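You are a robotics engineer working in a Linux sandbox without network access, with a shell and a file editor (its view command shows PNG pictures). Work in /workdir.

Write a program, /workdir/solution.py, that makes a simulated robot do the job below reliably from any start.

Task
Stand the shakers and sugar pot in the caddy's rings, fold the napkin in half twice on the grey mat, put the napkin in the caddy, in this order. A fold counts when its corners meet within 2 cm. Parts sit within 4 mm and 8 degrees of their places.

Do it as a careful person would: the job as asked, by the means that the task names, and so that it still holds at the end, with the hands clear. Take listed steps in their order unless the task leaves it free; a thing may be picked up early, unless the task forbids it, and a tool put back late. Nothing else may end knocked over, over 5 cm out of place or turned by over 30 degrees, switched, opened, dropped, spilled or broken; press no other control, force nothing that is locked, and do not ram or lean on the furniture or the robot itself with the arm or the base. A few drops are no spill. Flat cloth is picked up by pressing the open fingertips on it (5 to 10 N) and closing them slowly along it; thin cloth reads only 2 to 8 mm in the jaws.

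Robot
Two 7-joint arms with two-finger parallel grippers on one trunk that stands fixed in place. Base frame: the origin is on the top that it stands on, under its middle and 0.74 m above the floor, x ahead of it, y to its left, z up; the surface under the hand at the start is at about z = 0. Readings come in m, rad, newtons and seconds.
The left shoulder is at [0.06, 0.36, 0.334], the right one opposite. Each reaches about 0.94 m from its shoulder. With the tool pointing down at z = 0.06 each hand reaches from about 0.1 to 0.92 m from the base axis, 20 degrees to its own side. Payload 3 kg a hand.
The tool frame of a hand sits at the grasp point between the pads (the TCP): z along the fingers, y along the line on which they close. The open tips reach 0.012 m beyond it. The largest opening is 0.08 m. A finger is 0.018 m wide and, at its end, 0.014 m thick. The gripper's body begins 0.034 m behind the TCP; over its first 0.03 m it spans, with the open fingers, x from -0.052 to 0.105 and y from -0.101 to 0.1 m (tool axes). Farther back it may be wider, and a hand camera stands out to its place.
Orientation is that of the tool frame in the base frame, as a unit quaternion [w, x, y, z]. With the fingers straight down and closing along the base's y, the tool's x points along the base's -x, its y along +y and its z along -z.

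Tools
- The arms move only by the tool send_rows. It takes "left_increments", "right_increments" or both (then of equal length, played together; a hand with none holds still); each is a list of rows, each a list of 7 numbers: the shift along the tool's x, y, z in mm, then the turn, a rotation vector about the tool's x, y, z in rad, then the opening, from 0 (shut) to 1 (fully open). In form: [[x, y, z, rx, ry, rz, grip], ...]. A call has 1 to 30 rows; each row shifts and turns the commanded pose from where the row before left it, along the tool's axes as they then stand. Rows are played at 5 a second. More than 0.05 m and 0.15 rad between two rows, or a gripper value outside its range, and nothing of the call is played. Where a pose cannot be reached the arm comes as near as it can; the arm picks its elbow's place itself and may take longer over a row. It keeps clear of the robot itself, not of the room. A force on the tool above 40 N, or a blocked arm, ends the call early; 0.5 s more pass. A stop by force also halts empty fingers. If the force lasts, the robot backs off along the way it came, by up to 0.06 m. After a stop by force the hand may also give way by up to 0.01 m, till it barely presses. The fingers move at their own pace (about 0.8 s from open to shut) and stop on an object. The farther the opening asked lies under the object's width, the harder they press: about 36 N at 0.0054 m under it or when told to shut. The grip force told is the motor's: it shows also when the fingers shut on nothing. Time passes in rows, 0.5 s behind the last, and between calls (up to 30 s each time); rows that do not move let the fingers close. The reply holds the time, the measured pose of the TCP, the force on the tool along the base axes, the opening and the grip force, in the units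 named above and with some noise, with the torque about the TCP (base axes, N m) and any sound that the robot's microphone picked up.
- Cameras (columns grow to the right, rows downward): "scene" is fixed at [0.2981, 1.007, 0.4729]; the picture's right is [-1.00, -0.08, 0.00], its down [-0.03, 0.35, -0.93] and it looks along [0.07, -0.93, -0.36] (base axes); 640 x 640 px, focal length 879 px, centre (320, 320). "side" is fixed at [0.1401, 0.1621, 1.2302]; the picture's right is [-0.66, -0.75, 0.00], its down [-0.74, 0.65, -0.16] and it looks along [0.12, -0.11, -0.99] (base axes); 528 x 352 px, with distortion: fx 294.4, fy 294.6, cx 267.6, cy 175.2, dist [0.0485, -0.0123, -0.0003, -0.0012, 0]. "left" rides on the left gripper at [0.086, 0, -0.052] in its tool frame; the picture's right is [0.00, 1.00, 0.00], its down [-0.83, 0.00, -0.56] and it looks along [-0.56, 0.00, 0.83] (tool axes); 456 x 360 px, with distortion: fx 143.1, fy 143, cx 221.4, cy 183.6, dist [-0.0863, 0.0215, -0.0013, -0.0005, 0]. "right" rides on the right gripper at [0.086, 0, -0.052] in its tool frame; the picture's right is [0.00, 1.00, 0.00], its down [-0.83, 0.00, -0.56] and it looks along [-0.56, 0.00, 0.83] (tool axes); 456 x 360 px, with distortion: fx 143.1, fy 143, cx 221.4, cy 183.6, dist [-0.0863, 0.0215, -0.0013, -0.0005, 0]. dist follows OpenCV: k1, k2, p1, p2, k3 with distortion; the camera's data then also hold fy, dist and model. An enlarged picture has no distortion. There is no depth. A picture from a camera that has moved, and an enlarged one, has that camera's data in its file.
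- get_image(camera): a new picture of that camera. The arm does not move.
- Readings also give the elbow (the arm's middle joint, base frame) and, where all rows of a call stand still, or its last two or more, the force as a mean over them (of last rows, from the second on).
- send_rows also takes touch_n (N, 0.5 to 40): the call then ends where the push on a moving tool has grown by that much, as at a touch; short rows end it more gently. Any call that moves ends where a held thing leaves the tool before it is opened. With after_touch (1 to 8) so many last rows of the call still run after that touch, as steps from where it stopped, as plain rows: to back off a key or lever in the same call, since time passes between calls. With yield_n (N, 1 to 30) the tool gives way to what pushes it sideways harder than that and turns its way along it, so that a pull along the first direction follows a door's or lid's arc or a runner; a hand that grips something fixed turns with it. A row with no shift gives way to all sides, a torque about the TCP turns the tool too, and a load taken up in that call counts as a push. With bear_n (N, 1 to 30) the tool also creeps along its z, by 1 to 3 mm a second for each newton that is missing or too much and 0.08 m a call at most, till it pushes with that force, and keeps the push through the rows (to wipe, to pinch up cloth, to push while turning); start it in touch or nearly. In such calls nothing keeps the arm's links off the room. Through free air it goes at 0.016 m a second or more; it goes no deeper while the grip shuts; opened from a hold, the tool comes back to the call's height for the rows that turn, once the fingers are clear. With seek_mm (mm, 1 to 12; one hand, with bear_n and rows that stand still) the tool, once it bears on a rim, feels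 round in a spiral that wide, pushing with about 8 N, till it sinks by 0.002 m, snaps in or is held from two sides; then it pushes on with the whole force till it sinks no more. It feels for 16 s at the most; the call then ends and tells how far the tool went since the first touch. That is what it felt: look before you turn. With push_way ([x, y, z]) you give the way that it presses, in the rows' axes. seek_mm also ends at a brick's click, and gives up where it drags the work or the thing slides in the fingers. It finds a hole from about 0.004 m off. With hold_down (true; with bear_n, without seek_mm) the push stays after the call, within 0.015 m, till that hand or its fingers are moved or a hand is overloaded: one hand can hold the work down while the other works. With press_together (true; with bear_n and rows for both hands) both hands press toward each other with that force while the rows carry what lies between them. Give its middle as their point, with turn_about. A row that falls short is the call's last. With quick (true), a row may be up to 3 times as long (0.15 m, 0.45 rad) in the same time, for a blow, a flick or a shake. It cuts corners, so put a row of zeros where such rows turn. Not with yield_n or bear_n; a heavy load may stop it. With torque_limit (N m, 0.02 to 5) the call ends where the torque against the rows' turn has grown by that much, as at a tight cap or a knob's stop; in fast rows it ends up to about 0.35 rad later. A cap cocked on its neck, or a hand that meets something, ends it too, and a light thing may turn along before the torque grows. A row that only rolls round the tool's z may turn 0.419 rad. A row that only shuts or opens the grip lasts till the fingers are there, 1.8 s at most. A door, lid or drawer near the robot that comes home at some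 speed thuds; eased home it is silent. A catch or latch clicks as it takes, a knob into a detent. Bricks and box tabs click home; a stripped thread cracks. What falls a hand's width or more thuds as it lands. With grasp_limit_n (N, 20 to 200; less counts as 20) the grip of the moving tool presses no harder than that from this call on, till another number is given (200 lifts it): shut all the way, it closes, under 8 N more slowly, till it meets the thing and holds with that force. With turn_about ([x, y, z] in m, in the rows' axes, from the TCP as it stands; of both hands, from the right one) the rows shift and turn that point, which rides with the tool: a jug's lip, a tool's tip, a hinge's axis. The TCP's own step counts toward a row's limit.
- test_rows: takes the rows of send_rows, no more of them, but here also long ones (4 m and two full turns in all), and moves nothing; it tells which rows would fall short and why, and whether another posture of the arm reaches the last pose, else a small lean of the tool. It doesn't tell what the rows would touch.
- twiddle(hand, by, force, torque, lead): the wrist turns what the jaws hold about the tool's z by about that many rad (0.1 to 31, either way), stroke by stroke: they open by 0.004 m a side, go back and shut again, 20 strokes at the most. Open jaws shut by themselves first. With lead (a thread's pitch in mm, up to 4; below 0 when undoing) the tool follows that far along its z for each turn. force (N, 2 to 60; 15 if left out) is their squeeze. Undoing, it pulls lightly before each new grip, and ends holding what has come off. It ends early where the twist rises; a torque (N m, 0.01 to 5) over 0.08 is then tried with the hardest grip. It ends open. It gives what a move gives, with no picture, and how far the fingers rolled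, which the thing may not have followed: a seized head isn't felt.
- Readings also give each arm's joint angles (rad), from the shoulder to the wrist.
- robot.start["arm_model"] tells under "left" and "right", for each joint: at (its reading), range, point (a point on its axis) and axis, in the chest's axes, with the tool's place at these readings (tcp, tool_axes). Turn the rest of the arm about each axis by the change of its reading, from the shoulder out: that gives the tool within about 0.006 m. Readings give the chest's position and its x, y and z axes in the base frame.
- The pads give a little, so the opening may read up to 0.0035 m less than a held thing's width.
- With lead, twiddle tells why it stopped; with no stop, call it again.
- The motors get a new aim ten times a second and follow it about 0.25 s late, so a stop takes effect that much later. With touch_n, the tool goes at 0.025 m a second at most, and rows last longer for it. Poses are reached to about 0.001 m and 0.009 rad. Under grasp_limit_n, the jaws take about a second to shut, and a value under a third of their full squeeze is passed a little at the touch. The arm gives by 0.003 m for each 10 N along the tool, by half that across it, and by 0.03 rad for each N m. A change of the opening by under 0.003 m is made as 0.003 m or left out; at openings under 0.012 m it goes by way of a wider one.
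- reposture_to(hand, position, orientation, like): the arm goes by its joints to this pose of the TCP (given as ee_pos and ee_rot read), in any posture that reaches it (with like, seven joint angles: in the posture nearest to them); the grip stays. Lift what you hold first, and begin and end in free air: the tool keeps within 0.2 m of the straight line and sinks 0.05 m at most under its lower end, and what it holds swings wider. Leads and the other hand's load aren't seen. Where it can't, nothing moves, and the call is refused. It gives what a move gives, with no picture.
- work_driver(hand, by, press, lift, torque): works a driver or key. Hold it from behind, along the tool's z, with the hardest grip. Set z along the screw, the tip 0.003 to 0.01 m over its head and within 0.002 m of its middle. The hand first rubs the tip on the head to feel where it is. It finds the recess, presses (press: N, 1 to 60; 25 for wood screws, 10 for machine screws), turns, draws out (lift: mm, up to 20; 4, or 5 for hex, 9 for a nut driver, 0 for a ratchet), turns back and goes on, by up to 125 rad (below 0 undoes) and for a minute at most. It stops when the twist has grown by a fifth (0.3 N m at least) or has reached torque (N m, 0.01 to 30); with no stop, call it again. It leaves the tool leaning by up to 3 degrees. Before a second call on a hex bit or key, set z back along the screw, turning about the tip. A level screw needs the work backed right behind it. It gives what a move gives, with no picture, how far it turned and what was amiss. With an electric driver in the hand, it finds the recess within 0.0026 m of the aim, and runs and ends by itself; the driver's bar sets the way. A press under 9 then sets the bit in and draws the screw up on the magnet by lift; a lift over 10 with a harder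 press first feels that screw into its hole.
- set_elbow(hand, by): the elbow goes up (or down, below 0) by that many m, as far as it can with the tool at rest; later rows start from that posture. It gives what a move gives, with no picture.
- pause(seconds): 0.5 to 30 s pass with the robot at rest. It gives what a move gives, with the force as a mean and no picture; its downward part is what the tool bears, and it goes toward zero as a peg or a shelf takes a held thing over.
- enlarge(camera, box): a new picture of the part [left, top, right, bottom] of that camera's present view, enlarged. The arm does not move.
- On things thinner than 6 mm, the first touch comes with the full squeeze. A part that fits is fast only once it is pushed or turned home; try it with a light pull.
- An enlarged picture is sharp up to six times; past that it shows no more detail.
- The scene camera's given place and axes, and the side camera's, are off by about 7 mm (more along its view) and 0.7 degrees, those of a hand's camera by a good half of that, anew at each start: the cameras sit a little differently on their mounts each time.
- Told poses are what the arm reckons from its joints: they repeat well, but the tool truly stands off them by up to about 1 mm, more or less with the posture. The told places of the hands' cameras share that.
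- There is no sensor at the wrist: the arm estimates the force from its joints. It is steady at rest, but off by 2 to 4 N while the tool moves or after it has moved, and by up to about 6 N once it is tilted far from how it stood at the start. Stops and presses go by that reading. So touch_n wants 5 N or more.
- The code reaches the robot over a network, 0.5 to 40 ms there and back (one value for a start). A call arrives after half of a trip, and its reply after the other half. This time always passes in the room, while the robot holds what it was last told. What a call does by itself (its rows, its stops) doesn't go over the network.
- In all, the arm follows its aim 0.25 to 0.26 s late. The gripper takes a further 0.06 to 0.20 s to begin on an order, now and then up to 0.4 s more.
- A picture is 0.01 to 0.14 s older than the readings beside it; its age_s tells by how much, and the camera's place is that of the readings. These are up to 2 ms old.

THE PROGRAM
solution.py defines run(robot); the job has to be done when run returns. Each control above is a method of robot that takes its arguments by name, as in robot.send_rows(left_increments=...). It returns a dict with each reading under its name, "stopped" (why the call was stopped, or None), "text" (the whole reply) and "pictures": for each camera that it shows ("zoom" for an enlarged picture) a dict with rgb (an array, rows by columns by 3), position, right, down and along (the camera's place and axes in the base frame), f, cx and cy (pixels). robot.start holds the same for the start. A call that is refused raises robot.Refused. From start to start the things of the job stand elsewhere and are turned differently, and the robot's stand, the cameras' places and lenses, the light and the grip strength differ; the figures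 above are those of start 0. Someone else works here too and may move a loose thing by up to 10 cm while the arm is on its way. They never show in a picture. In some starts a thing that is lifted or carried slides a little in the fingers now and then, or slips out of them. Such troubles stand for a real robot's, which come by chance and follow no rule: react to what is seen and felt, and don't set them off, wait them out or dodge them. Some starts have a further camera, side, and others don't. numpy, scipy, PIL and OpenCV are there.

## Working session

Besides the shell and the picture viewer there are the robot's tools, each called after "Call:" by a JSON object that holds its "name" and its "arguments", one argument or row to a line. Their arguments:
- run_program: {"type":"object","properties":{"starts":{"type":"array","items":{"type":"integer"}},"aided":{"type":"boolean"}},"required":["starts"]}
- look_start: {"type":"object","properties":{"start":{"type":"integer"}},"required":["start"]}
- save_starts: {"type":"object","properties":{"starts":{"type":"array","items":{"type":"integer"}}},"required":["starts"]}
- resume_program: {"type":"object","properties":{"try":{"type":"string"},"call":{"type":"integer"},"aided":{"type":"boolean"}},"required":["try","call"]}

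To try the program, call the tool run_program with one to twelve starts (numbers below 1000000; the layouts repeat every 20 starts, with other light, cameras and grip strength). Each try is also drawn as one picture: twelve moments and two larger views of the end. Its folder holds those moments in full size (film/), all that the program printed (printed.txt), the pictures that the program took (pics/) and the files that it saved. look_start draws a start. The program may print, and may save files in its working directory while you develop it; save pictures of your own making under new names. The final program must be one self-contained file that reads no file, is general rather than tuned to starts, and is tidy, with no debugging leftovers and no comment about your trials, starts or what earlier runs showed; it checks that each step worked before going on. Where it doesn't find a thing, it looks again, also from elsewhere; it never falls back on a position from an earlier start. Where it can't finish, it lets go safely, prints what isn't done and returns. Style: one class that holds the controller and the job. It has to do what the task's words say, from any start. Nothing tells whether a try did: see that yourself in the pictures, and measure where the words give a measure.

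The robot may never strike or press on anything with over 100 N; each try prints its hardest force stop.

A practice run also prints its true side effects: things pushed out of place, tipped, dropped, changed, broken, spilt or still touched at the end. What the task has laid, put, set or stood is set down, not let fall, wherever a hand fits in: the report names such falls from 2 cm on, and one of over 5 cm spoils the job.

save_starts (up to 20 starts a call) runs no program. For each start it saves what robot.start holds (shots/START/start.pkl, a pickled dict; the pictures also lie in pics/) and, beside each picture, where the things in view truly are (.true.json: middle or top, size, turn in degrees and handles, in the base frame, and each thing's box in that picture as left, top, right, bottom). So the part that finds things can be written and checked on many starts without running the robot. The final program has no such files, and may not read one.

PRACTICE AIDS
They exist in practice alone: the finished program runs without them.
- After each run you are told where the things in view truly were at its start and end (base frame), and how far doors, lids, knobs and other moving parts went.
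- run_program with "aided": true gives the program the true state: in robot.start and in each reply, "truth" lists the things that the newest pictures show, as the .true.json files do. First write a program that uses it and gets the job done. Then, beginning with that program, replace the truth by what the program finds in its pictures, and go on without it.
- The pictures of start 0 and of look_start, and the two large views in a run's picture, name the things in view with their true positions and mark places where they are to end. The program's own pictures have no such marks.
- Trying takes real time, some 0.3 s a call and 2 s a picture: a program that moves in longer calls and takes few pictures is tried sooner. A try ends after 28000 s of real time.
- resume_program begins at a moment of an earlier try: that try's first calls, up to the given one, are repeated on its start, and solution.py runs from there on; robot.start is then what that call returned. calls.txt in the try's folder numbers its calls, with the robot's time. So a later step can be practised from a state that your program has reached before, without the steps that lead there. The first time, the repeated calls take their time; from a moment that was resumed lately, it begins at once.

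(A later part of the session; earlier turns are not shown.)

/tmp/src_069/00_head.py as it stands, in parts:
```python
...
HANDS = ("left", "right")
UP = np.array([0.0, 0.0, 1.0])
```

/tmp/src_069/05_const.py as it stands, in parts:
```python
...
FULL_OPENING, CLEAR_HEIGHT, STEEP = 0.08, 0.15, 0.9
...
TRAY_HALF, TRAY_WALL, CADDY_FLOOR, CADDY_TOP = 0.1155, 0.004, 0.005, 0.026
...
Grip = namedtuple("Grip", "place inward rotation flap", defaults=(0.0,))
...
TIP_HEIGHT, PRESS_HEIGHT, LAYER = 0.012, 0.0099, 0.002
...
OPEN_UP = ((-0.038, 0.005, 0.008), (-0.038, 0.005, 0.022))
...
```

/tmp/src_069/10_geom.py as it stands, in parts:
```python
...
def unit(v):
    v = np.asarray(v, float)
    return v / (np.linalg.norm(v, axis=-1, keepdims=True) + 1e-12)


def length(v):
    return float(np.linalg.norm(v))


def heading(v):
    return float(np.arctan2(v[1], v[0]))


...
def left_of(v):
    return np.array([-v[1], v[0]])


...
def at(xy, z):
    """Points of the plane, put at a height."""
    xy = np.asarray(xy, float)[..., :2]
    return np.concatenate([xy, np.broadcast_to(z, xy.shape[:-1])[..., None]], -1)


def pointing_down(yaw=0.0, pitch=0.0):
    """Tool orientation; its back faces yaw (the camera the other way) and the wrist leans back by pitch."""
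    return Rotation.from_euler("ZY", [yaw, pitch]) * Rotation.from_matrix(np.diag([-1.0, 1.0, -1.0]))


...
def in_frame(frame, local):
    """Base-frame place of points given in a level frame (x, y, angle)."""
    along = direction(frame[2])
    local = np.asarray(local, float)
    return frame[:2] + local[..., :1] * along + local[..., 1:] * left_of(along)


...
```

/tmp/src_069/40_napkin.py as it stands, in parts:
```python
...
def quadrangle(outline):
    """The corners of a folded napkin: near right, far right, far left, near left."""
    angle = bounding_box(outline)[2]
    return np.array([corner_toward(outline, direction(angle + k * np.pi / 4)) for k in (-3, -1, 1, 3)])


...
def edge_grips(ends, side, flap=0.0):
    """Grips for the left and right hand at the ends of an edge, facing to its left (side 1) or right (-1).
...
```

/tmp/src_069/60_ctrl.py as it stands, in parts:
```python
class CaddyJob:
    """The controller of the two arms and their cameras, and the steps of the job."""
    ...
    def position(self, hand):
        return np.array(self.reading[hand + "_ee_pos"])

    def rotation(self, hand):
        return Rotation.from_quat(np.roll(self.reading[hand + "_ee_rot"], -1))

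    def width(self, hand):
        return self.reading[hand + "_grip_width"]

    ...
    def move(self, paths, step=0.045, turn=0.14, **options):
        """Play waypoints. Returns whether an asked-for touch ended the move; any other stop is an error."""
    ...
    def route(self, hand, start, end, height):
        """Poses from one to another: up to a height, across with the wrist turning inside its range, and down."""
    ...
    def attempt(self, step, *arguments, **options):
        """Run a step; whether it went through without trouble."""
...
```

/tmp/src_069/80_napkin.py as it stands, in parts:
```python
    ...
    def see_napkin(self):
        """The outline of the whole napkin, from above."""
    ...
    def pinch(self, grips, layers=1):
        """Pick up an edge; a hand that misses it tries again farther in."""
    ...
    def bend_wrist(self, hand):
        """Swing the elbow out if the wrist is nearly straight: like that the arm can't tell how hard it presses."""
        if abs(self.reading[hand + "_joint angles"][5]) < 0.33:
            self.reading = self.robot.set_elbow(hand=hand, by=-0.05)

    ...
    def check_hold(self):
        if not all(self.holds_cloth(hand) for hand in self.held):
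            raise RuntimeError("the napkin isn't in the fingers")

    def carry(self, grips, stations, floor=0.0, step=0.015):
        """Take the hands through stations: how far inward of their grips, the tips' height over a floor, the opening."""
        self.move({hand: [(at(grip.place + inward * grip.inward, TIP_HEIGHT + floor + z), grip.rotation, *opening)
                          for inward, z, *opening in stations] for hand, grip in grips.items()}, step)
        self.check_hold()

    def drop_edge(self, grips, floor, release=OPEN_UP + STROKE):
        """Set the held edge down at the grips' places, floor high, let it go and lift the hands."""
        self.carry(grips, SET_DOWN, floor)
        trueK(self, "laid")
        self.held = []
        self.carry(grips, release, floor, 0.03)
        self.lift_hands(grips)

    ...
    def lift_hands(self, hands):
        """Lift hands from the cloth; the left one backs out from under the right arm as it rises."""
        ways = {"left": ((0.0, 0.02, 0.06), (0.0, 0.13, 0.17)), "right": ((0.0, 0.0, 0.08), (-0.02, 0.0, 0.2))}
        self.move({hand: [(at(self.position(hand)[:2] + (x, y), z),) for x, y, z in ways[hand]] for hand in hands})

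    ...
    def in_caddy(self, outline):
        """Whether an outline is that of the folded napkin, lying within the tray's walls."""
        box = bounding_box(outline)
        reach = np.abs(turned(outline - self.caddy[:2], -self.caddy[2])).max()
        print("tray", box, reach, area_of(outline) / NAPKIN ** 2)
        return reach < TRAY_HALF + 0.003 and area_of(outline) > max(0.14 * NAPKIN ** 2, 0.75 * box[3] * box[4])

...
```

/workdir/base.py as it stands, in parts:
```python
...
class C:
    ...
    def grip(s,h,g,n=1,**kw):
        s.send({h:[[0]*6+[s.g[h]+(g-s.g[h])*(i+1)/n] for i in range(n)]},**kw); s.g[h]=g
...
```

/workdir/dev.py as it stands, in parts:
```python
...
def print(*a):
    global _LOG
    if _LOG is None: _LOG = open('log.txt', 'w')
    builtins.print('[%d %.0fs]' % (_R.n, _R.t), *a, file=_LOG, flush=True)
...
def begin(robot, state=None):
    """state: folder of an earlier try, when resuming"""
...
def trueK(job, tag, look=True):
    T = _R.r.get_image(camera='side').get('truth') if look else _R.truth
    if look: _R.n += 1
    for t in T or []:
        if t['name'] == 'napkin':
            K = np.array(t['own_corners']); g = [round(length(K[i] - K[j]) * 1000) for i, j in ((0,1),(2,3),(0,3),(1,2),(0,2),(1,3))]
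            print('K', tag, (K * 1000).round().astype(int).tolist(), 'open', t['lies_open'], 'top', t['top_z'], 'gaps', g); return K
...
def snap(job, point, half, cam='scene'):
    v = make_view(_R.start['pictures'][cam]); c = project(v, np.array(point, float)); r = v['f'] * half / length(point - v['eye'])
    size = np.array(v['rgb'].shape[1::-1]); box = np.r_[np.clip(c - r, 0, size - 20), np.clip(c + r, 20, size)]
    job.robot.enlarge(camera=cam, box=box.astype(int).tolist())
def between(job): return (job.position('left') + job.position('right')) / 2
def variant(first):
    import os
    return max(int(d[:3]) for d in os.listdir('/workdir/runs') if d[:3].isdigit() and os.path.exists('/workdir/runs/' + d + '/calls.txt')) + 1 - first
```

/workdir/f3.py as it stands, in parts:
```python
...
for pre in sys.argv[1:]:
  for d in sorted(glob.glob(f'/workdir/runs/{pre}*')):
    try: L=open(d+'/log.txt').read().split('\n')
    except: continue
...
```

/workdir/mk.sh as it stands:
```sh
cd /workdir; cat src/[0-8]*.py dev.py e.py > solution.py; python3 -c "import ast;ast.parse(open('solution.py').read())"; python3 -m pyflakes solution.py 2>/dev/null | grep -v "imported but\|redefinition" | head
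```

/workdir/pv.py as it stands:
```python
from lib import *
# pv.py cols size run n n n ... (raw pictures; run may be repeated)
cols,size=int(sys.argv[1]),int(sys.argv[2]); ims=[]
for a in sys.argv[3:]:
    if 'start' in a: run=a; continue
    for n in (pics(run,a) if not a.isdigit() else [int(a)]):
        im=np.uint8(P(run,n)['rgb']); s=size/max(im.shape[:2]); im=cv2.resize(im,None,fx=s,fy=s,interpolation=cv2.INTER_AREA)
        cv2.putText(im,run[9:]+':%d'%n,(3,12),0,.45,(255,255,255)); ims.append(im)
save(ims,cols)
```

View /workdir/v/m.png

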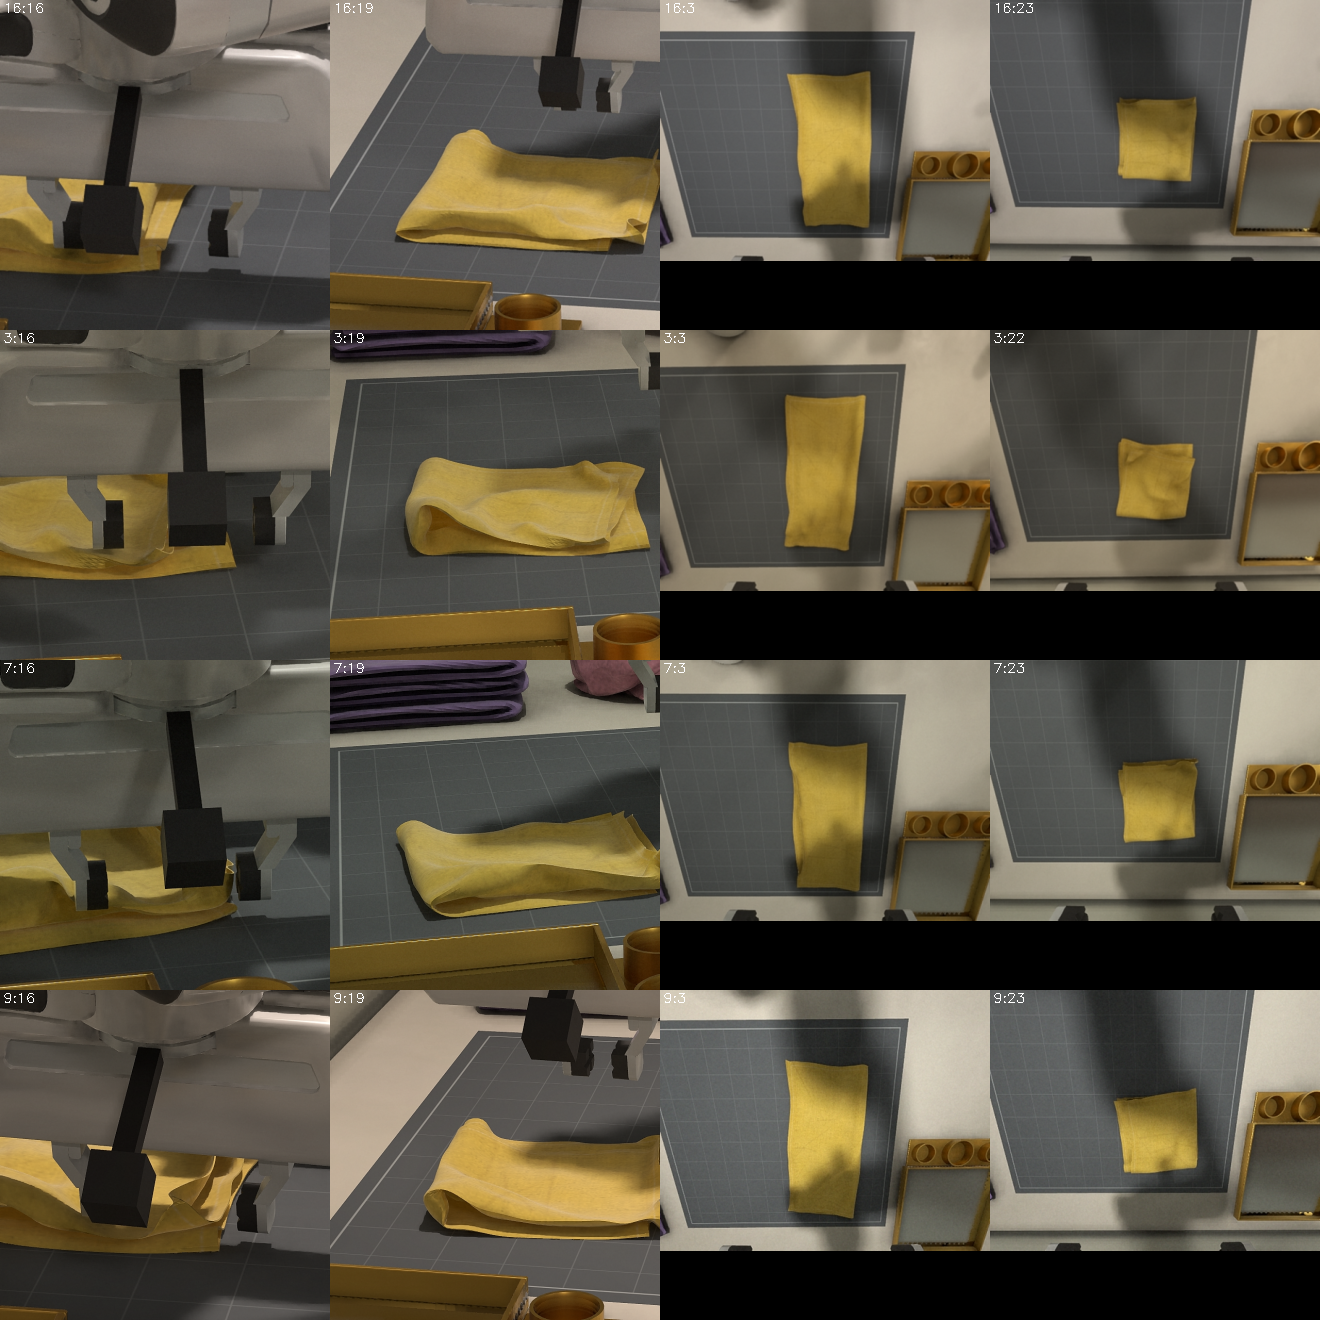

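```bash
cd /workdir; cp e.py /tmp/e_fold2.py
cat > e.py <<'E'
def wide(job, grips, gap, layers, stay):
    def pose(grip, part, z):
        opening, askew = part * gap, abs(grip.rotation.apply([0.007, 0.0, 0.0])[2])
        return at(grip.place - (stay * opening + (1 - stay) * gap) / 2 * grip.inward, PRESS_HEIGHT + 0.0006 * layers + askew + z), grip.rotation, opening
    job.move({hand: [(*p, gap) for p in job.route(hand, job.pose(hand), (pose(g, 1, 0.07)[0] - [0.015, 0, 0], g.rotation), CLEAR_HEIGHT)] for hand, g in grips.items()})
    for hand in grips: job.bend_wrist(hand)
    job.move({hand: [pose(g, 1, z) for z in (0.04, 0.03, 0.02, 0.012, 0.006, 0.003, 0, 0, 0)] for hand, g in grips.items()}, grasp_limit_n=200)
    print("down", [(job.position(h)[2], job.reading[h + "_ft_force"][2]) for h in grips])
    job.attempt(job.move, {hand: [pose(g, p, 0) for p in np.linspace(1, 0, 15)[1:]] for hand, g in grips.items()})
    print("press", [(job.position(h)[2], job.reading[h + "_ft_force"][2], job.width(h)) for h in grips])
    job.opening.update(dict.fromkeys(grips, 0.0))
    job.attempt(job.move, {hand: [(job.position(hand) + z * UP,) for z in (0.006, 0.014)] for hand in grips})
    print("pinch", [(job.position(hand), job.width(hand)) for hand in grips])
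    job.held = list(grips); job.check_hold()

def put(self, corners, lip, gap, stay, flatten):
    global SHORT_MARGINS, BACK_TO_BACK
    SHORT_MARGINS, BACK_TO_BACK = (0.022, 0.026), -0.2
    grips = edge_grips(corners[[2, 1]], -1, lip + gap)
    wide(self, grips, gap, 4, stay)
    trueK(self, "held"); snap(self, at(between(self), 0.02), 0.1)
    grips = {h: g._replace(place=self.position(h)[:2]) for h, g in grips.items()}
    half = length(corners[2] - corners[1]) / 2
    ends = edge_grips([in_frame(self.caddy, (0.012, side * half)) for side in (1, -1)], -1)
    self.carry(grips, ((0.0, 0.02), (0.02, 0.07), (0.03, 0.15)), step=0.02)
    self.carry(ends, ((0.06, 0.15),), step=0.025)
    trueK(self, "air"); snap(self, at(between(self), 0.1), 0.1); print("w", [self.width(h) for h in HANDS])
    f = CADDY_FLOOR + 4 * LAYER
    self.carry(ends, ((0.06, 0.085), (0.035, 0.045), (0.0, 0.008), (0.0, 0.002)), f, step=0.01)
    trueK(self, "laid")
    self.held = []; self.napkin = self.caddy[:2]
    if flatten:
        self.carry(ends, [(-w / 2, flatten, w) for w in (0.0, 0.0, *np.linspace(0.012, gap, 9), gap, gap)] + [(-gap / 2, 0.03, gap)], f)
    else:
        self.carry(ends, [(0, 0.003, w) for w in (0.01, 0.02, 0.03, 0.03)] + [(0, 0.04, 0.03)], f)
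    self.lift_hands(ends)
    snap(self, at(self.napkin, 0.02), 0.12)

V = [("073_start16", .02, .06, 1, 0), ("074_start3", .02, .06, 0, 0), ("075_start7", .02, .07, 1, -.005), ("076_start9", .02, .06, 1, -.005)]
@guarded
def run(robot):
    folder, *p = V[variant(77)]
    job = begin(robot, "/workdir/runs/" + folder); print(folder, p)
    put(job, quadrangle(job.see_napkin()), *p)
    o = job.see_napkin(); job.in_caddy(o)
E
sh mk.sh
cat > k4.py <<'E'
# k4.py runs: offsets of the corners from the first at every K line
import sys,glob,re,ast,numpy as np
for pre in sys.argv[1:]:
  for d in sorted(glob.glob(f'/workdir/runs/{pre}*')):
    print(d[14:])
    for l in open(d+'/log.txt'):
        m=re.search(r'K (\w+) (\[\[.*\]\])',l)
        if m:
            K=np.array(ast.literal_eval(m.group(2))); print('  %-6s'%m.group(1),K[0],*['(%d %d %d)'%tuple(k-K[0]) for k in K[1:]],'%d'%np.linalg.norm(K[:,None]-K,axis=2).max())
        elif re.search(r'\] (down|press|w |tray|Trouble|STOP)|>>|Error',l): print('  ',re.sub(r'np.float64|array|[()]| ','',l.split(']',1)[-1].strip())[:150])
E
```

```text
(no output)
```

Call:
{"name": "resume_program", "arguments": {
  "try": "073_start16",
  "call": 23,
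  "aided": true
}}

```text
start 16: the program ran to its end; ended at 57 s after 8 calls; force stops 1, the hardest at 40 N; side effects: spring napkin is still touched; picture: runs/077_start16/film.png
truly, at the start (base frame, m): shaker middle [0.283, 0.231, 0.037], turned 97.0 degrees; shaker middle [0.336, 0.282, 0.037], turned 86.0 degrees; sugar pot middle [0.38, 0.358, 0.037], turned 58.0 degrees; napkin middle [0.276, 0.108, 0.014], its own corners [[0.219, 0.187, 0.001], [0.19, 0.031, 0.001], [0.351, 0.022, 0.001], [0.353, 0.205, 0.001]], 30% lying open; grey mat top [0.4, -0.285, 0.0], turned 90.0 degrees; caddy top [0.575, 0.125, 0.005], turned 90.0 degrees; caddy middle [0.544, 0.125, 0.013], turned 90.0 degrees
truly, at the end (base frame, m): shaker middle [0.284, 0.225, 0.037], turned 96.0 degrees; shaker middle [0.336, 0.282, 0.037], turned 86.0 degrees; sugar pot middle [0.38, 0.358, 0.037], turned 58.0 degrees; napkin middle [0.277, 0.106, 0.011], its own corners [[0.215, 0.199, 0.004], [0.187, 0.023, 0.001], [0.346, 0.02, 0.001], [0.361, 0.196, 0.001]], 32% lying open; grey mat top [0.4, -0.285, 0.0], turned 90.0 degrees; caddy top [0.575, 0.125, 0.005], turned 90.0 degrees; caddy middle [0.544, 0.125, 0.013], turned 90.0 degrees
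EXC RuntimeError: stopped in row 9 (left hand): the force on the tool passed its limit at 40 N (the readings are f
```

```bash
cd /workdir; for r in 073_start16 074_start3 075_start7 076_start9; do tail -1 runs/$r/calls.txt | cut -c1-100; done; sed -i 's/variant(77)/variant(78)/' e.py; sh mk.sh
```

```text
93 178.6 s enlarge
105 212.3 s enlarge
108 224.5 s enlarge
121 251.2 s enlarge
```

Call:
{"name": "resume_program", "arguments": {
  "try": "073_start16",
  "call": 93,
  "aided": true
}}

```text
start 16: the program ran to its end; ended at 216 s after 22 calls; force stops 0; side effects: none; picture: runs/078_start16/film.png
truly, at the start (base frame, m): shaker middle [0.283, 0.231, 0.037], turned 97.0 degrees; shaker middle [0.336, 0.282, 0.037], turned 86.0 degrees; sugar pot middle [0.38, 0.358, 0.037], turned 58.0 degrees; napkin middle [0.276, 0.108, 0.014], its own corners [[0.219, 0.187, 0.001], [0.19, 0.031, 0.001], [0.351, 0.022, 0.001], [0.353, 0.205, 0.001]], 30% lying open; grey mat top [0.4, -0.285, 0.0], turned 90.0 degrees; caddy top [0.575, 0.125, 0.005], turned 90.0 degrees; caddy middle [0.544, 0.125, 0.013], turned 90.0 degrees
truly, at the end (base frame, m): shaker middle [0.283, 0.231, 0.037], turned 97.0 degrees; shaker middle [0.336, 0.282, 0.037], turned 86.0 degrees; sugar pot middle [0.38, 0.358, 0.037], turned 58.0 degrees; napkin middle [0.568, 0.126, 0.016], its own corners [[0.525, 0.039, 0.007], [0.53, 0.044, 0.007], [0.499, 0.045, 0.006], [0.511, 0.043, 0.016]], 20% lying open; grey mat top [0.4, -0.285, 0.0], turned 90.0 degrees; caddy top [0.575, 0.125, 0.005], turned 90.0 degrees; caddy middle [0.544, 0.125, 0.013], turned 90.0 degrees
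```

Call:
{"name": "resume_program", "arguments": {
  "try": "074_start3",
  "call": 105,
  "aided": true
}}

```text
start 3: the program ran to its end; ended at 259 s after 23 calls; force stops 0; side effects: none; picture: runs/079_start3/film.png
truly, at the start (base frame, m): shaker middle [0.132, 0.166, 0.037], turned 78.0 degrees; shaker middle [0.346, 0.255, 0.037], turned 122.0 degrees; sugar pot middle [0.369, 0.358, 0.037], turned 122.0 degrees; napkin middle [0.276, 0.108, 0.014], its own corners [[0.219, 0.187, 0.001], [0.19, 0.031, 0.001], [0.351, 0.022, 0.001], [0.353, 0.205, 0.001]], 30% lying open; grey mat top [0.4, -0.285, 0.0], turned 90.0 degrees; caddy top [0.575, 0.125, 0.005], turned 90.0 degrees; caddy middle [0.544, 0.125, 0.013], turned 90.0 degrees
truly, at the end (base frame, m): shaker middle [0.132, 0.166, 0.037], turned 78.0 degrees; shaker middle [0.346, 0.255, 0.037], turned 122.0 degrees; sugar pot middle [0.369, 0.358, 0.037], turned 122.0 degrees; napkin middle [0.571, 0.145, 0.016], its own corners [[0.503, 0.06, 0.006], [0.487, 0.13, 0.007], [0.494, 0.115, 0.006], [0.518, 0.073, 0.007]], 19% lying open; grey mat top [0.4, -0.285, 0.0], turned 90.0 degrees; caddy top [0.575, 0.125, 0.005], turned 90.0 degrees; caddy middle [0.544, 0.125, 0.013], turned 90.0 degrees
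```

Call:
{"name": "resume_program", "arguments": {
  "try": "075_start7",
  "call": 108,
  "aided": true
}}

```text
start 7: the program ran to its end; ended at 234 s after 5 calls; force stops 0; side effects: spring napkin is still touched; picture: runs/080_start7/film.png
truly, at the start (base frame, m): shaker middle [0.125, 0.198, 0.037], turned 65.0 degrees; shaker middle [0.417, 0.291, 0.037], turned 123.0 degrees; sugar pot middle [0.284, 0.267, 0.037], turned 100.0 degrees; napkin middle [0.276, 0.108, 0.014], its own corners [[0.219, 0.187, 0.001], [0.19, 0.031, 0.001], [0.351, 0.022, 0.001], [0.353, 0.205, 0.001]], 30% lying open; grey mat top [0.4, -0.285, 0.0], turned 90.0 degrees; caddy top [0.575, 0.125, 0.005], turned 90.0 degrees; caddy middle [0.544, 0.125, 0.013], turned 90.0 degrees
truly, at the end (base frame, m): shaker middle [0.125, 0.198, 0.037], turned 65.0 degrees; shaker middle [0.417, 0.291, 0.037], turned 123.0 degrees; sugar pot middle [0.284, 0.267, 0.037], turned 100.0 degrees; napkin middle [0.479, -0.177, 0.004], its own corners [[0.409, -0.265, 0.009], [0.415, -0.267, 0.006], [0.401, -0.255, 0.013], [0.394, -0.254, 0.01]], 27% lying open; grey mat top [0.4, -0.285, 0.0], turned 90.0 degrees; caddy top [0.575, 0.125, 0.005], turned 90.0 degrees; caddy middle [0.544, 0.125, 0.013], turned 90.0 degrees
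EXC RuntimeError: an arm fell short of its aim
```

Call:
{"name": "resume_program", "arguments": {
  "try": "076_start9",
  "call": 121,
  "aided": true
}}

```text
start 9: the program ran to its end; ended at 292 s after 22 calls; force stops 0; side effects: none; picture: runs/081_start9/film.png
truly, at the start (base frame, m): shaker middle [0.17, 0.244, 0.037], turned 77.0 degrees; shaker middle [0.234, 0.257, 0.037], turned 87.0 degrees; sugar pot middle [0.266, 0.326, 0.037], turned 115.0 degrees; napkin middle [0.276, 0.108, 0.014], its own corners [[0.219, 0.187, 0.001], [0.19, 0.031, 0.001], [0.351, 0.022, 0.001], [0.353, 0.205, 0.001]], 30% lying open; grey mat top [0.4, -0.285, 0.0], turned 90.0 degrees; caddy top [0.575, 0.125, 0.005], turned 90.0 degrees; caddy middle [0.544, 0.125, 0.013], turned 90.0 degrees
truly, at the end (base frame, m): shaker middle [0.17, 0.244, 0.037], turned 77.0 degrees; shaker middle [0.234, 0.257, 0.037], turned 87.0 degrees; sugar pot middle [0.266, 0.326, 0.037], turned 115.0 degrees; napkin middle [0.567, 0.122, 0.017], its own corners [[0.538, 0.023, 0.014], [0.53, 0.039, 0.006], [0.516, 0.027, 0.006], [0.511, 0.054, 0.009]], 19% lying open; grey mat top [0.4, -0.285, 0.0], turned 90.0 degrees; caddy top [0.575, 0.125, 0.005], turned 90.0 degrees; caddy middle [0.544, 0.125, 0.013], turned 90.0 degrees
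```

```bash
cd /workdir; python3 k4.py 078 079 080 081; python3 pv.py 5 300 $(for r in $(ls runs | tail -4); do echo $r snap look_from; done)
```

```text
078_start16
  seen2  [ 385 -274    3] (2 10 -1) (-9 8 4) (3 12 15) 19
   down[0.0172,5.6,0.0169,11.0]
   press[0.0174,9.0,0.0034,0.0169,18.8,0.0053]
  held   [ 384 -277    3] (1 10 -1) (-11 8 3) (9 10 15) 23
  air    [513  43  50] (-1 1 13) (-11 -1 5) (-16 0 27) 31
   w[0.0034,0.0053]
  laid   [525  39   6] (6 2 1) (-23 3 0) (-10 1 11) 29
  seen2  [525  39   7] (5 5 0) (-26 6 -1) (-14 4 9) 31
   tray[0.55860.12650.12360.13250.1743]0.09122806445309520.18403773707601037
079_start3
  seen2  [ 385 -284    3] (7 -6 1) (7 -8 -2) (21 12 0) 24
   down[0.0171,7.9,0.0168,8.1]
   press[0.0165,9.7,0.0067,0.0166,16.1,0.0118]
  held   [ 409 -284    3] (0 -4 0) (1 -7 -2) (24 14 0) 31
  air    [510  57  52] (-24 71 -46) (-16 56 -46) (6 16 21) 91
   w[0.0029,0.0115]
  laid   [505  61   6] (-18 69 1) (-11 54 0) (17 14 1) 71
  seen2  [503  60   6] (-16 70 1) (-9 55 0) (15 13 1) 71
   tray[0.56090.1419-0.21940.13160.1839]0.101661264979438560.17012881991699846
080_start7
  seen2  [ 409 -265    9] (6 -2 -2) (-8 10 4) (-15 11 1) 24
   >>widerighthandoutofreach,approachedasfarasthearmcan:row4row4:thearmwouldmeettheotherarm;shortby0.004mand0.0rad
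   raiseRuntimeError"anarmfellshortofitsaim"
   RuntimeError:anarmfellshortofitsaim
081_start9
  seen2  [ 409 -281    5] (2 5 -1) (6 -5 5) (7 18 13) 24
   down[0.0169,5.2,0.0165,5.7]
   Trouble:anarmfellshortofitsaim
   press[0.0176,8.7,0.0087,0.0165,11.5,0.0067]
  held   [ 399 -282    6] (3 5 -1) (14 -6 6) (14 19 12) 26
  air    [506  36  58] (18 3 5) (-7 -11 28) (-11 17 24) 37
   w[0.0075,0.0046]
  laid   [539  22  13] (-8 17 -4) (-21 3 -7) (-29 29 -2) 41
  seen2  [538  23  14] (-8 16 -8) (-22 4 -8) (-27 31 -5) 41
   tray[0.56350.12290.14390.12340.1883]0.100549686678018430.17794401910263538
```

View /workdir/v/m.png

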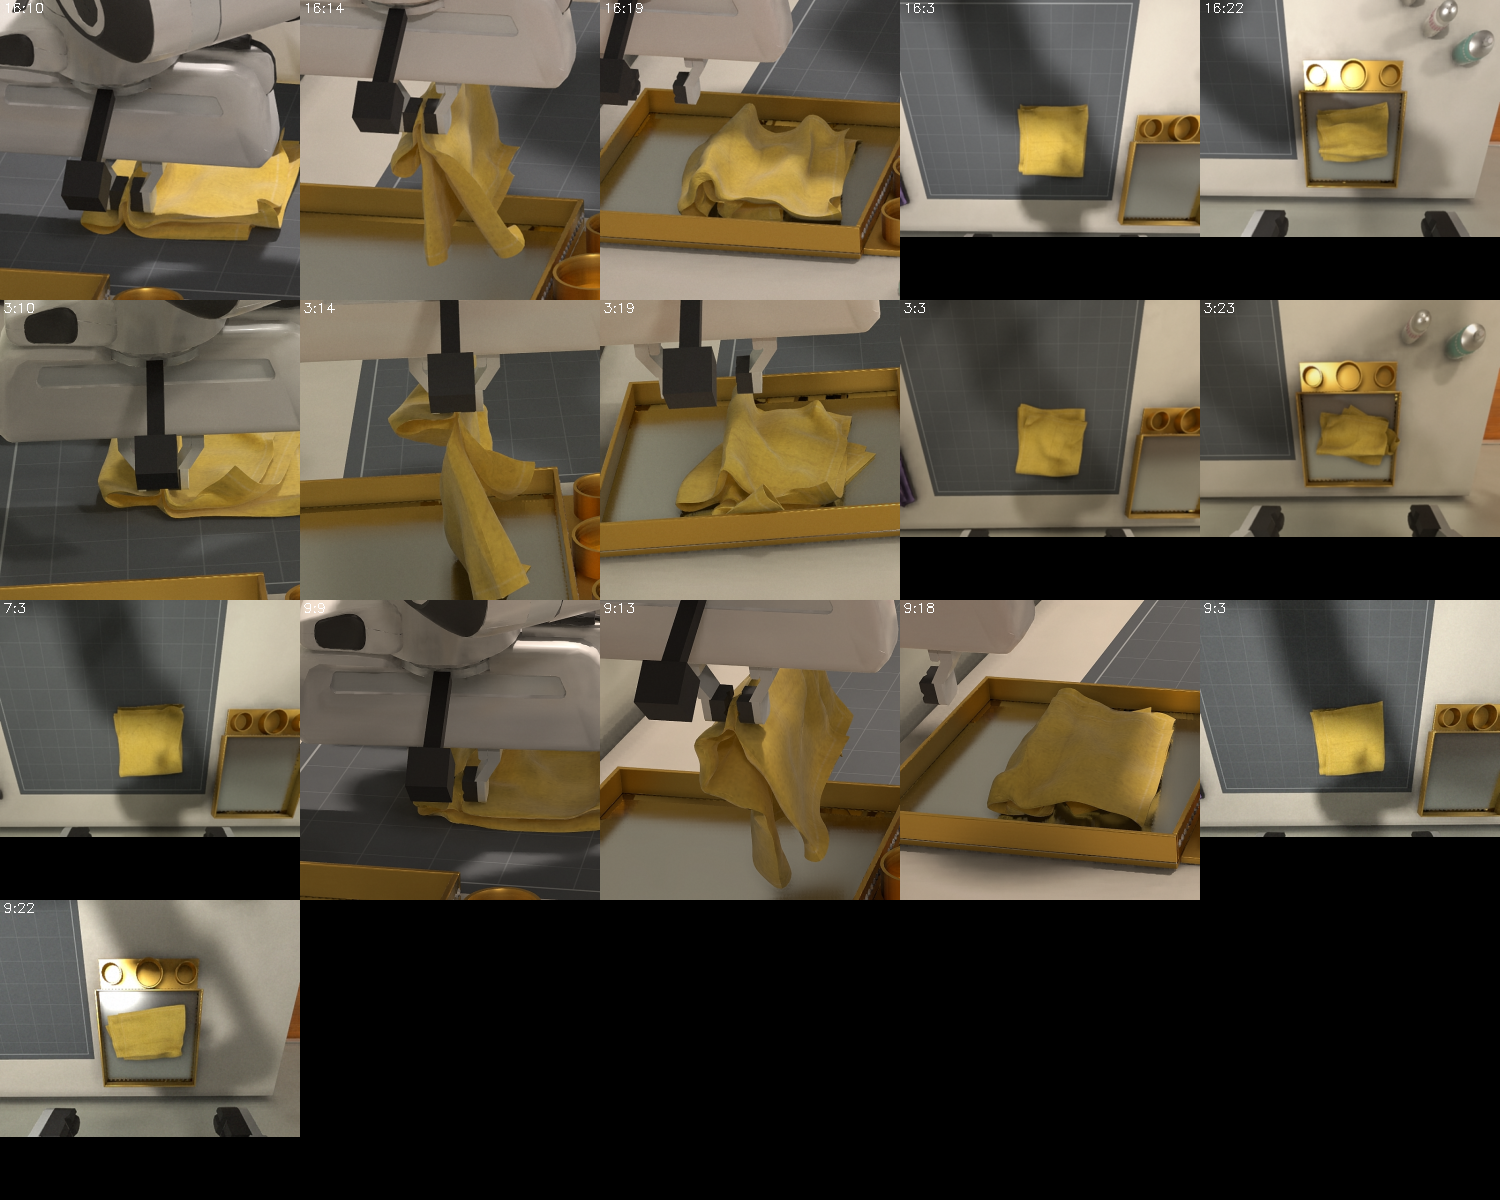

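```bash
cd /workdir
cat > e.py <<'E'
def bend_wrist(self, hand):
    for _ in range(2):
        if abs(self.reading[hand + "_joint angles"][5]) < 0.42:
            self.reading = self.robot.set_elbow(hand=hand, by=-0.06); print("w elbow", hand, self.reading[hand + "_joint angles"])
CaddyJob.bend_wrist = bend_wrist
def short_grips(ends, side, flap, margins):
    along = unit(ends[1] - ends[0]); inward = side * left_of(along)
    pitch = 0.15 + (0.136 - length(ends[1] - ends[0]) + sum(margins)) / 0.24
    return {hand: Grip(end + way * margin * along + flap * inward, inward, pointing_down(heading(way * along), -pitch - 0.03 * way), flap)
            for hand, end, way, margin in zip(HANDS, ends, (1, -1), margins)}
def put(self, corners, flap, margins, layers):
    half = length(corners[3] - corners[0]) / 2
    ends = short_grips([in_frame(self.caddy, (0.085, side * half)) for side in (1, -1)], 1, 0.0, margins)
    grips = short_grips(corners[[3, 0]], 1, flap, margins)
    self.pinch(grips, layers)
    K = trueK(self, "held"); print("w rel", ((K - self.position("right")) * 1000).round().tolist())
    self.carry(grips, ((0.0, 0.02), (0.05, 0.1), (0.08, 0.23)), step=0.02)
    self.carry(ends, ((-0.18, 0.23),), step=0.025)
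    trueK(self, "air"); snap(self, at(between(self), 0.16), 0.12); print("w", [self.width(h) for h in HANDS])
    self.carry(ends, ((-0.18, 0.155), (-0.155, 0.125), (-0.09, 0.07)), step=0.012)
    self.napkin = self.caddy[:2]
    self.drop_edge(ends, CADDY_FLOOR + 4 * LAYER, OPEN_UP + ((-0.028, 0.01, 0.05), (-0.028, 0.03, 0.05)))
    snap(self, at(self.napkin, 0.02), 0.12)

V = [(f, .042, (.012, .04), 4) for f in ("073_start16", "074_start3", "075_start7", "076_start9")]
@guarded
def run(robot):
    folder, *p = V[variant(82)]
    job = begin(robot, "/workdir/runs/" + folder); print(folder, p)
    put(job, quadrangle(job.see_napkin()), *p)
    o = job.see_napkin(); job.in_caddy(o)
E
sh mk.sh
```

```text
(no output)
```

Call:
{"name": "resume_program", "arguments": {
  "try": "073_start16",
  "call": 93,
  "aided": true
}}

```text
start 16: the program ran to its end; ended at 224 s after 26 calls; force stops 3, the hardest at 43 N; side effects: none; picture: runs/082_start16/film.png
truly, at the start (base frame, m): shaker middle [0.283, 0.231, 0.037], turned 97.0 degrees; shaker middle [0.336, 0.282, 0.037], turned 86.0 degrees; sugar pot middle [0.38, 0.358, 0.037], turned 58.0 degrees; napkin middle [0.276, 0.108, 0.014], its own corners [[0.219, 0.187, 0.001], [0.19, 0.031, 0.001], [0.351, 0.022, 0.001], [0.353, 0.205, 0.001]], 30% lying open; grey mat top [0.4, -0.285, 0.0], turned 90.0 degrees; caddy top [0.575, 0.125, 0.005], turned 90.0 degrees; caddy middle [0.544, 0.125, 0.013], turned 90.0 degrees
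truly, at the end (base frame, m): shaker middle [0.283, 0.231, 0.037], turned 97.0 degrees; shaker middle [0.336, 0.282, 0.037], turned 86.0 degrees; sugar pot middle [0.38, 0.358, 0.037], turned 58.0 degrees; napkin middle [0.55, 0.11, 0.016], its own corners [[0.492, -0.027, 0.029], [0.605, 0.058, 0.019], [0.598, 0.059, 0.034], [0.612, 0.063, 0.043]], 31% lying open; grey mat top [0.4, -0.285, 0.0], turned 90.0 degrees; caddy top [0.575, 0.125, 0.005], turned 90.0 degrees; caddy middle [0.544, 0.125, 0.013], turned 90.0 degrees
```

Call:
{"name": "resume_program", "arguments": {
  "try": "074_start3",
  "call": 105,
  "aided": true
}}

```text
start 3: the program ran to its end; ended at 261 s after 25 calls; force stops 1, the hardest at 40 N; side effects: none; picture: runs/083_start3/film.png
truly, at the start (base frame, m): shaker middle [0.132, 0.166, 0.037], turned 78.0 degrees; shaker middle [0.346, 0.255, 0.037], turned 122.0 degrees; sugar pot middle [0.369, 0.358, 0.037], turned 122.0 degrees; napkin middle [0.276, 0.108, 0.014], its own corners [[0.219, 0.187, 0.001], [0.19, 0.031, 0.001], [0.351, 0.022, 0.001], [0.353, 0.205, 0.001]], 30% lying open; grey mat top [0.4, -0.285, 0.0], turned 90.0 degrees; caddy top [0.575, 0.125, 0.005], turned 90.0 degrees; caddy middle [0.544, 0.125, 0.013], turned 90.0 degrees
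truly, at the end (base frame, m): shaker middle [0.132, 0.166, 0.037], turned 78.0 degrees; shaker middle [0.346, 0.255, 0.037], turned 122.0 degrees; sugar pot middle [0.369, 0.358, 0.037], turned 122.0 degrees; napkin middle [0.555, 0.141, 0.016], its own corners [[0.641, 0.052, 0.022], [0.511, 0.21, 0.025], [0.491, 0.216, 0.006], [0.66, 0.065, 0.013]], 26% lying open; grey mat top [0.4, -0.285, 0.0], turned 90.0 degrees; caddy top [0.575, 0.125, 0.005], turned 90.0 degrees; caddy middle [0.544, 0.125, 0.013], turned 90.0 degrees
```

Call:
{"name": "resume_program", "arguments": {
  "try": "075_start7",
  "call": 108,
  "aided": true
}}

```text
start 7: the program ran to its end; ended at 272 s after 25 calls; force stops 2, the hardest at 40 N; side effects: none; picture: runs/084_start7/film.png
truly, at the start (base frame, m): shaker middle [0.125, 0.198, 0.037], turned 65.0 degrees; shaker middle [0.417, 0.291, 0.037], turned 123.0 degrees; sugar pot middle [0.284, 0.267, 0.037], turned 100.0 degrees; napkin middle [0.276, 0.108, 0.014], its own corners [[0.219, 0.187, 0.001], [0.19, 0.031, 0.001], [0.351, 0.022, 0.001], [0.353, 0.205, 0.001]], 30% lying open; grey mat top [0.4, -0.285, 0.0], turned 90.0 degrees; caddy top [0.575, 0.125, 0.005], turned 90.0 degrees; caddy middle [0.544, 0.125, 0.013], turned 90.0 degrees
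truly, at the end (base frame, m): shaker middle [0.125, 0.198, 0.037], turned 65.0 degrees; shaker middle [0.417, 0.291, 0.037], turned 123.0 degrees; sugar pot middle [0.284, 0.267, 0.037], turned 100.0 degrees; napkin middle [0.524, 0.108, 0.017], its own corners [[0.48, -0.021, 0.003], [0.483, -0.022, 0.003], [0.654, 0.047, 0.006], [0.643, 0.055, 0.014]], 40% lying open; grey mat top [0.4, -0.285, 0.0], turned 90.0 degrees; caddy top [0.575, 0.125, 0.005], turned 90.0 degrees; caddy middle [0.544, 0.125, 0.013], turned 90.0 degrees
```

Call:
{"name": "resume_program", "arguments": {
  "try": "076_start9",
  "call": 121,
  "aided": true
}}

```text
start 9: the program ran to its end; ended at 301 s after 25 calls; force stops 3, the hardest at 40 N; side effects: none; picture: runs/085_start9/film.png
truly, at the start (base frame, m): shaker middle [0.17, 0.244, 0.037], turned 77.0 degrees; shaker middle [0.234, 0.257, 0.037], turned 87.0 degrees; sugar pot middle [0.266, 0.326, 0.037], turned 115.0 degrees; napkin middle [0.276, 0.108, 0.014], its own corners [[0.219, 0.187, 0.001], [0.19, 0.031, 0.001], [0.351, 0.022, 0.001], [0.353, 0.205, 0.001]], 30% lying open; grey mat top [0.4, -0.285, 0.0], turned 90.0 degrees; caddy top [0.575, 0.125, 0.005], turned 90.0 degrees; caddy middle [0.544, 0.125, 0.013], turned 90.0 degrees
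truly, at the end (base frame, m): shaker middle [0.17, 0.244, 0.037], turned 77.0 degrees; shaker middle [0.234, 0.257, 0.037], turned 87.0 degrees; sugar pot middle [0.266, 0.326, 0.037], turned 115.0 degrees; napkin middle [0.559, 0.131, 0.014], its own corners [[0.476, 0.152, 0.031], [0.632, 0.053, 0.014], [0.639, 0.037, 0.01], [0.661, 0.066, 0.006]], 26% lying open; grey mat top [0.4, -0.285, 0.0], turned 90.0 degrees; caddy top [0.575, 0.125, 0.005], turned 90.0 degrees; caddy middle [0.544, 0.125, 0.013], turned 90.0 degrees
```

```bash
cd /workdir; python3 k4.py 082 083 084 085; python3 pv.py 6 250 $(for r in $(ls runs | tail -4); do echo $r snap $(grep "pic right look_from" runs/$r/log.txt | tail -1 | sed 's/\[\([0-9]*\).*/\1/'); done)
```

```text
082_start16
  seen2  [ 385 -274    3] (2 10 -1) (-9 8 4) (3 12 15) 19
   welbowleft[-0.068,0.808,0.946,2.18,-1.155,0.485,0.136]
   >>pinchrighthandoutofreach,approachedasfarasthearmcan:row1
   welbowright[-1.197,0.312,1.25,2.908,-0.719,0.148,-0.827]
   >>pinchrighthandoutofreach,approachedasfarasthearmcan:row1
   welbowright[-1.199,0.312,1.25,2.908,-0.717,0.148,-0.827]
   STOP[[3.0,1.0,6.0],[0.388,-0.235,0.016],0.0475,[-0.11,0.43,0.13,2.75,-1.05,-0.15,-0.53]]
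   >>attemptstoppedinrow12righthand:theforceonthetoolpasseditslimitat43Nthereadingsarefromafterthestop;thecommandedposeisnowthemeasuredone
   Trouble:stoppedinrow12righthand:theforceonthetoolpasseditslimitat43Nthereadingsarefromafterthestop;thecommandedposeisnowthemeasuredone
   STOP[[-3.0,-0.0,5.0],[0.396,-0.237,0.016],0.0297,[-0.04,0.43,0.07,2.74,-1.04,-0.19,-0.52]]
   >>attemptstoppedinrow3righthand:theforceonthetoolpasseditslimitat43Nthereadingsarefromafterthestop;thecommandedposeisnowthemeasuredone
   Trouble:stoppedinrow3righthand:theforceonthetoolpasseditslimitat43Nthereadingsarefromafterthestop;thecommandedposeisnowthemeasuredone
   STOP[[-1.0,-0.0,4.0],[0.407,-0.236,0.016],0.0108,[-0.12,0.44,0.13,2.71,-1.05,-0.16,-0.53]]
   >>attemptstoppedinrow3righthand:theforceonthetoolpasseditslimitat40Nthereadingsarefromafterthestop;thecommandedposeisnowthemeasuredone
   Trouble:stoppedinrow3righthand:theforceonthetoolpasseditslimitat40Nthereadingsarefromafterthestop;thecommandedposeisnowthemeasuredone
   press[0.0161,-0.8,0.415,0.0163,4.4,-0.162]
  held   [ 383 -260    1] (19 3 14) (13 0 22) (24 5 28) 37
   wrel[[-24.0,-25.0,-29.0],[-5.0,-22.0,-15.0],[-11.0,-25.0,-7.0],[0.0,-20.0,-1.0]]
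  air    [485 -29  16] (-16 88 211) (-16 81 220) (-8 89 225) 242
   w[0.0039,0.003]
  laid   [492 -27  29] (116 92 -8) (116 81 -2) (128 86 1) 154
  seen2  [492 -27  29] (113 85 -10) (106 86 5) (120 90 14) 150
   tray[0.55320.11570.00730.17370.1872]0.107166495341179450.24859392936970184
083_start3
  seen2  [ 385 -284    3] (7 -6 1) (7 -8 -2) (21 12 0) 24
   welbowleft[-0.01,0.853,0.916,2.084,-1.042,0.485,-0.08]
   >>pinchrighthandoutofreach,approachedasfarasthearmcan:row1
   welbowright[-1.239,0.276,1.26,2.932,-0.527,0.094,-0.955]
   >>pinchrighthandoutofreach,approachedasfarasthearmcan:row1
   welbowright[-1.239,0.278,1.262,2.932,-0.525,0.094,-0.956]
   STOP[[-2.0,-2.0,7.0],[0.411,-0.254,0.016],0.0281,[-0.24,0.43,0.31,2.81,-0.42,-0.19,-1.03]]
   >>attemptstoppedinrow14righthand:theforceonthetoolpasseditslimitat40Nthereadingsarefromafterthestop;thecommandedposeisnowthemeasuredone
   Trouble:stoppedinrow14righthand:theforceonthetoolpasseditslimitat40Nthereadingsarefromafterthestop;thecommandedposeisnowthemeasuredone
   press[0.017,4.5,0.417,0.0157,24.0,-0.169]
  held   [ 418 -284   14] (-10 2 -11) (-11 -1 -13) (7 10 27) 45
   wrel[[-11.0,-28.0,-13.0],[-21.0,-26.0,-24.0],[-22.0,-29.0,-26.0],[-4.0,-18.0,14.0]]
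  air    [472  56 231] (-39 165 -108) (-44 175 -125) (10 10 25) 229
   w[0.0022,0.0024]
  laid   [614  53  19] (-99 156 3) (-122 161 -10) (8 12 25) 202
  seen2  [641  52  22] (-130 158 3) (-150 164 -16) (19 13 -9) 226
   tray[0.5710.1365-0.02590.18520.1722]0.099178150703673950.24298320626498734
084_start7
  seen2  [ 409 -265    9] (6 -2 -2) (-8 10 4) (-15 11 1) 24
   welbowleft[-0.096,0.806,0.96,2.185,-1.164,0.497,0.176]
   welbowright[-1.299,0.623,1.267,2.786,-1.225,0.429,-0.522]
   STOP[[-1.0,-3.0,2.0],[0.406,-0.229,0.016],0.0458,[-0.96,0.75,0.88,2.62,-1.61,0.36,-0.27]]
   >>attemptstoppedinrow11righthand:theforceonthetoolpasseditslimitat40Nthereadingsarefromafterthestop;thecommandedposeisnowthemeasuredone
   Trouble:stoppedinrow11righthand:theforceonthetoolpasseditslimitat40Nthereadingsarefromafterthestop;thecommandedposeisnowthemeasuredone
   STOP[[-0.0,-1.0,-2.0],[0.417,-0.229,0.016],0.0226,[-0.95,0.76,0.88,2.6,-1.6,0.36,-0.28]]
   >>attemptstoppedinrow4righthand:theforceonthetoolpasseditslimitat40Nthereadingsarefromafterthestop;thecommandedposeisnowthemeasuredone
   Trouble:stoppedinrow4righthand:theforceonthetoolpasseditslimitat40Nthereadingsarefromafterthestop;thecommandedposeisnowthemeasuredone
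   press[0.0159,8.2,0.422,0.0161,9.4,0.365]
  held   [ 424 -263    8] (9 -5 -3) (14 7 30) (10 17 28) 38
   wrel[[-12.0,-36.0,-18.0],[-3.0,-41.0,-21.0],[2.0,-29.0,12.0],[-2.0,-19.0,10.0]]
  air    [485 -26   4] (5 1 0) (-7 75 250) (-10 86 248) 262
   w[0.0023,0.0021]
  laid   [480 -21   3] (3 -1 0) (141 68 39) (137 79 37) 162
  seen2  [480 -21   3] (3 -1 0) (174 68 3) (163 76 11) 186
   tray[0.56080.11810.00250.19020.1922]0.10723998402076810.26991783524690294
085_start9
  seen2  [ 409 -281    5] (2 5 -1) (6 -5 5) (7 18 13) 24
   welbowleft[-0.035,0.813,0.925,2.135,-1.138,0.504,0.199]
   welbowright[-1.342,0.67,1.265,2.759,-1.218,0.48,-0.627]
   STOP[[-0.0,-3.0,3.0],[0.424,-0.243,0.016],0.0406,[-1.03,0.79,0.91,2.59,-1.56,0.41,-0.4]]
   >>attemptstoppedinrow13righthand:theforceonthetoolpasseditslimitat40Nthereadingsarefromafterthestop;thecommandedposeisnowthemeasuredone
   Trouble:stoppedinrow13righthand:theforceonthetoolpasseditslimitat40Nthereadingsarefromafterthestop;thecommandedposeisnowthemeasuredone
   STOP[[0.0,-1.0,1.0],[0.426,-0.243,0.016],0.0293,[-1.02,0.79,0.91,2.59,-1.56,0.41,-0.4]]
   >>attemptstoppedinrow2righthand:theforceonthetoolpasseditslimitat40Nthereadingsarefromafterthestop;thecommandedposeisnowthemeasuredone
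   Trouble:stoppedinrow2righthand:theforceonthetoolpasseditslimitat40Nthereadingsarefromafterthestop;thecommandedposeisnowthemeasuredone
   STOP[[-1.0,-1.0,4.0],[0.43,-0.242,0.016],0.0166,[-1.02,0.8,0.91,2.58,-1.56,0.4,-0.41]]
   >>attemptstoppedinrow2righthand:theforceonthetoolpasseditslimitat40Nthereadingsarefromafterthestop;thecommandedposeisnowthemeasuredone
   Trouble:stoppedinrow2righthand:theforceonthetoolpasseditslimitat40Nthereadingsarefromafterthestop;thecommandedposeisnowthemeasuredone
   press[0.0169,2.0,0.426,0.0157,3.9,0.403]
  held   [ 416 -278    7] (14 9 16) (13 -4 18) (17 20 37) 45
   wrel[[-14.0,-35.0,-22.0],[-0.0,-26.0,-6.0],[-1.0,-39.0,-4.0],[3.0,-15.0,15.0]]
  air    [439 211  83] (39 -158 153) (36 -171 155) (44 -147 174) 233
   w[0.0045,0.0022]
  laid   [476 152  29] (144 -99 -4) (144 -113 -3) (148 -87 16) 183
  seen2  [476 152  31] (156 -99 -17) (163 -115 -21) (185 -86 -25) 205
   tray[0.5670.12910.03160.17760.1837]0.096806302295835990.24862256348828837
```

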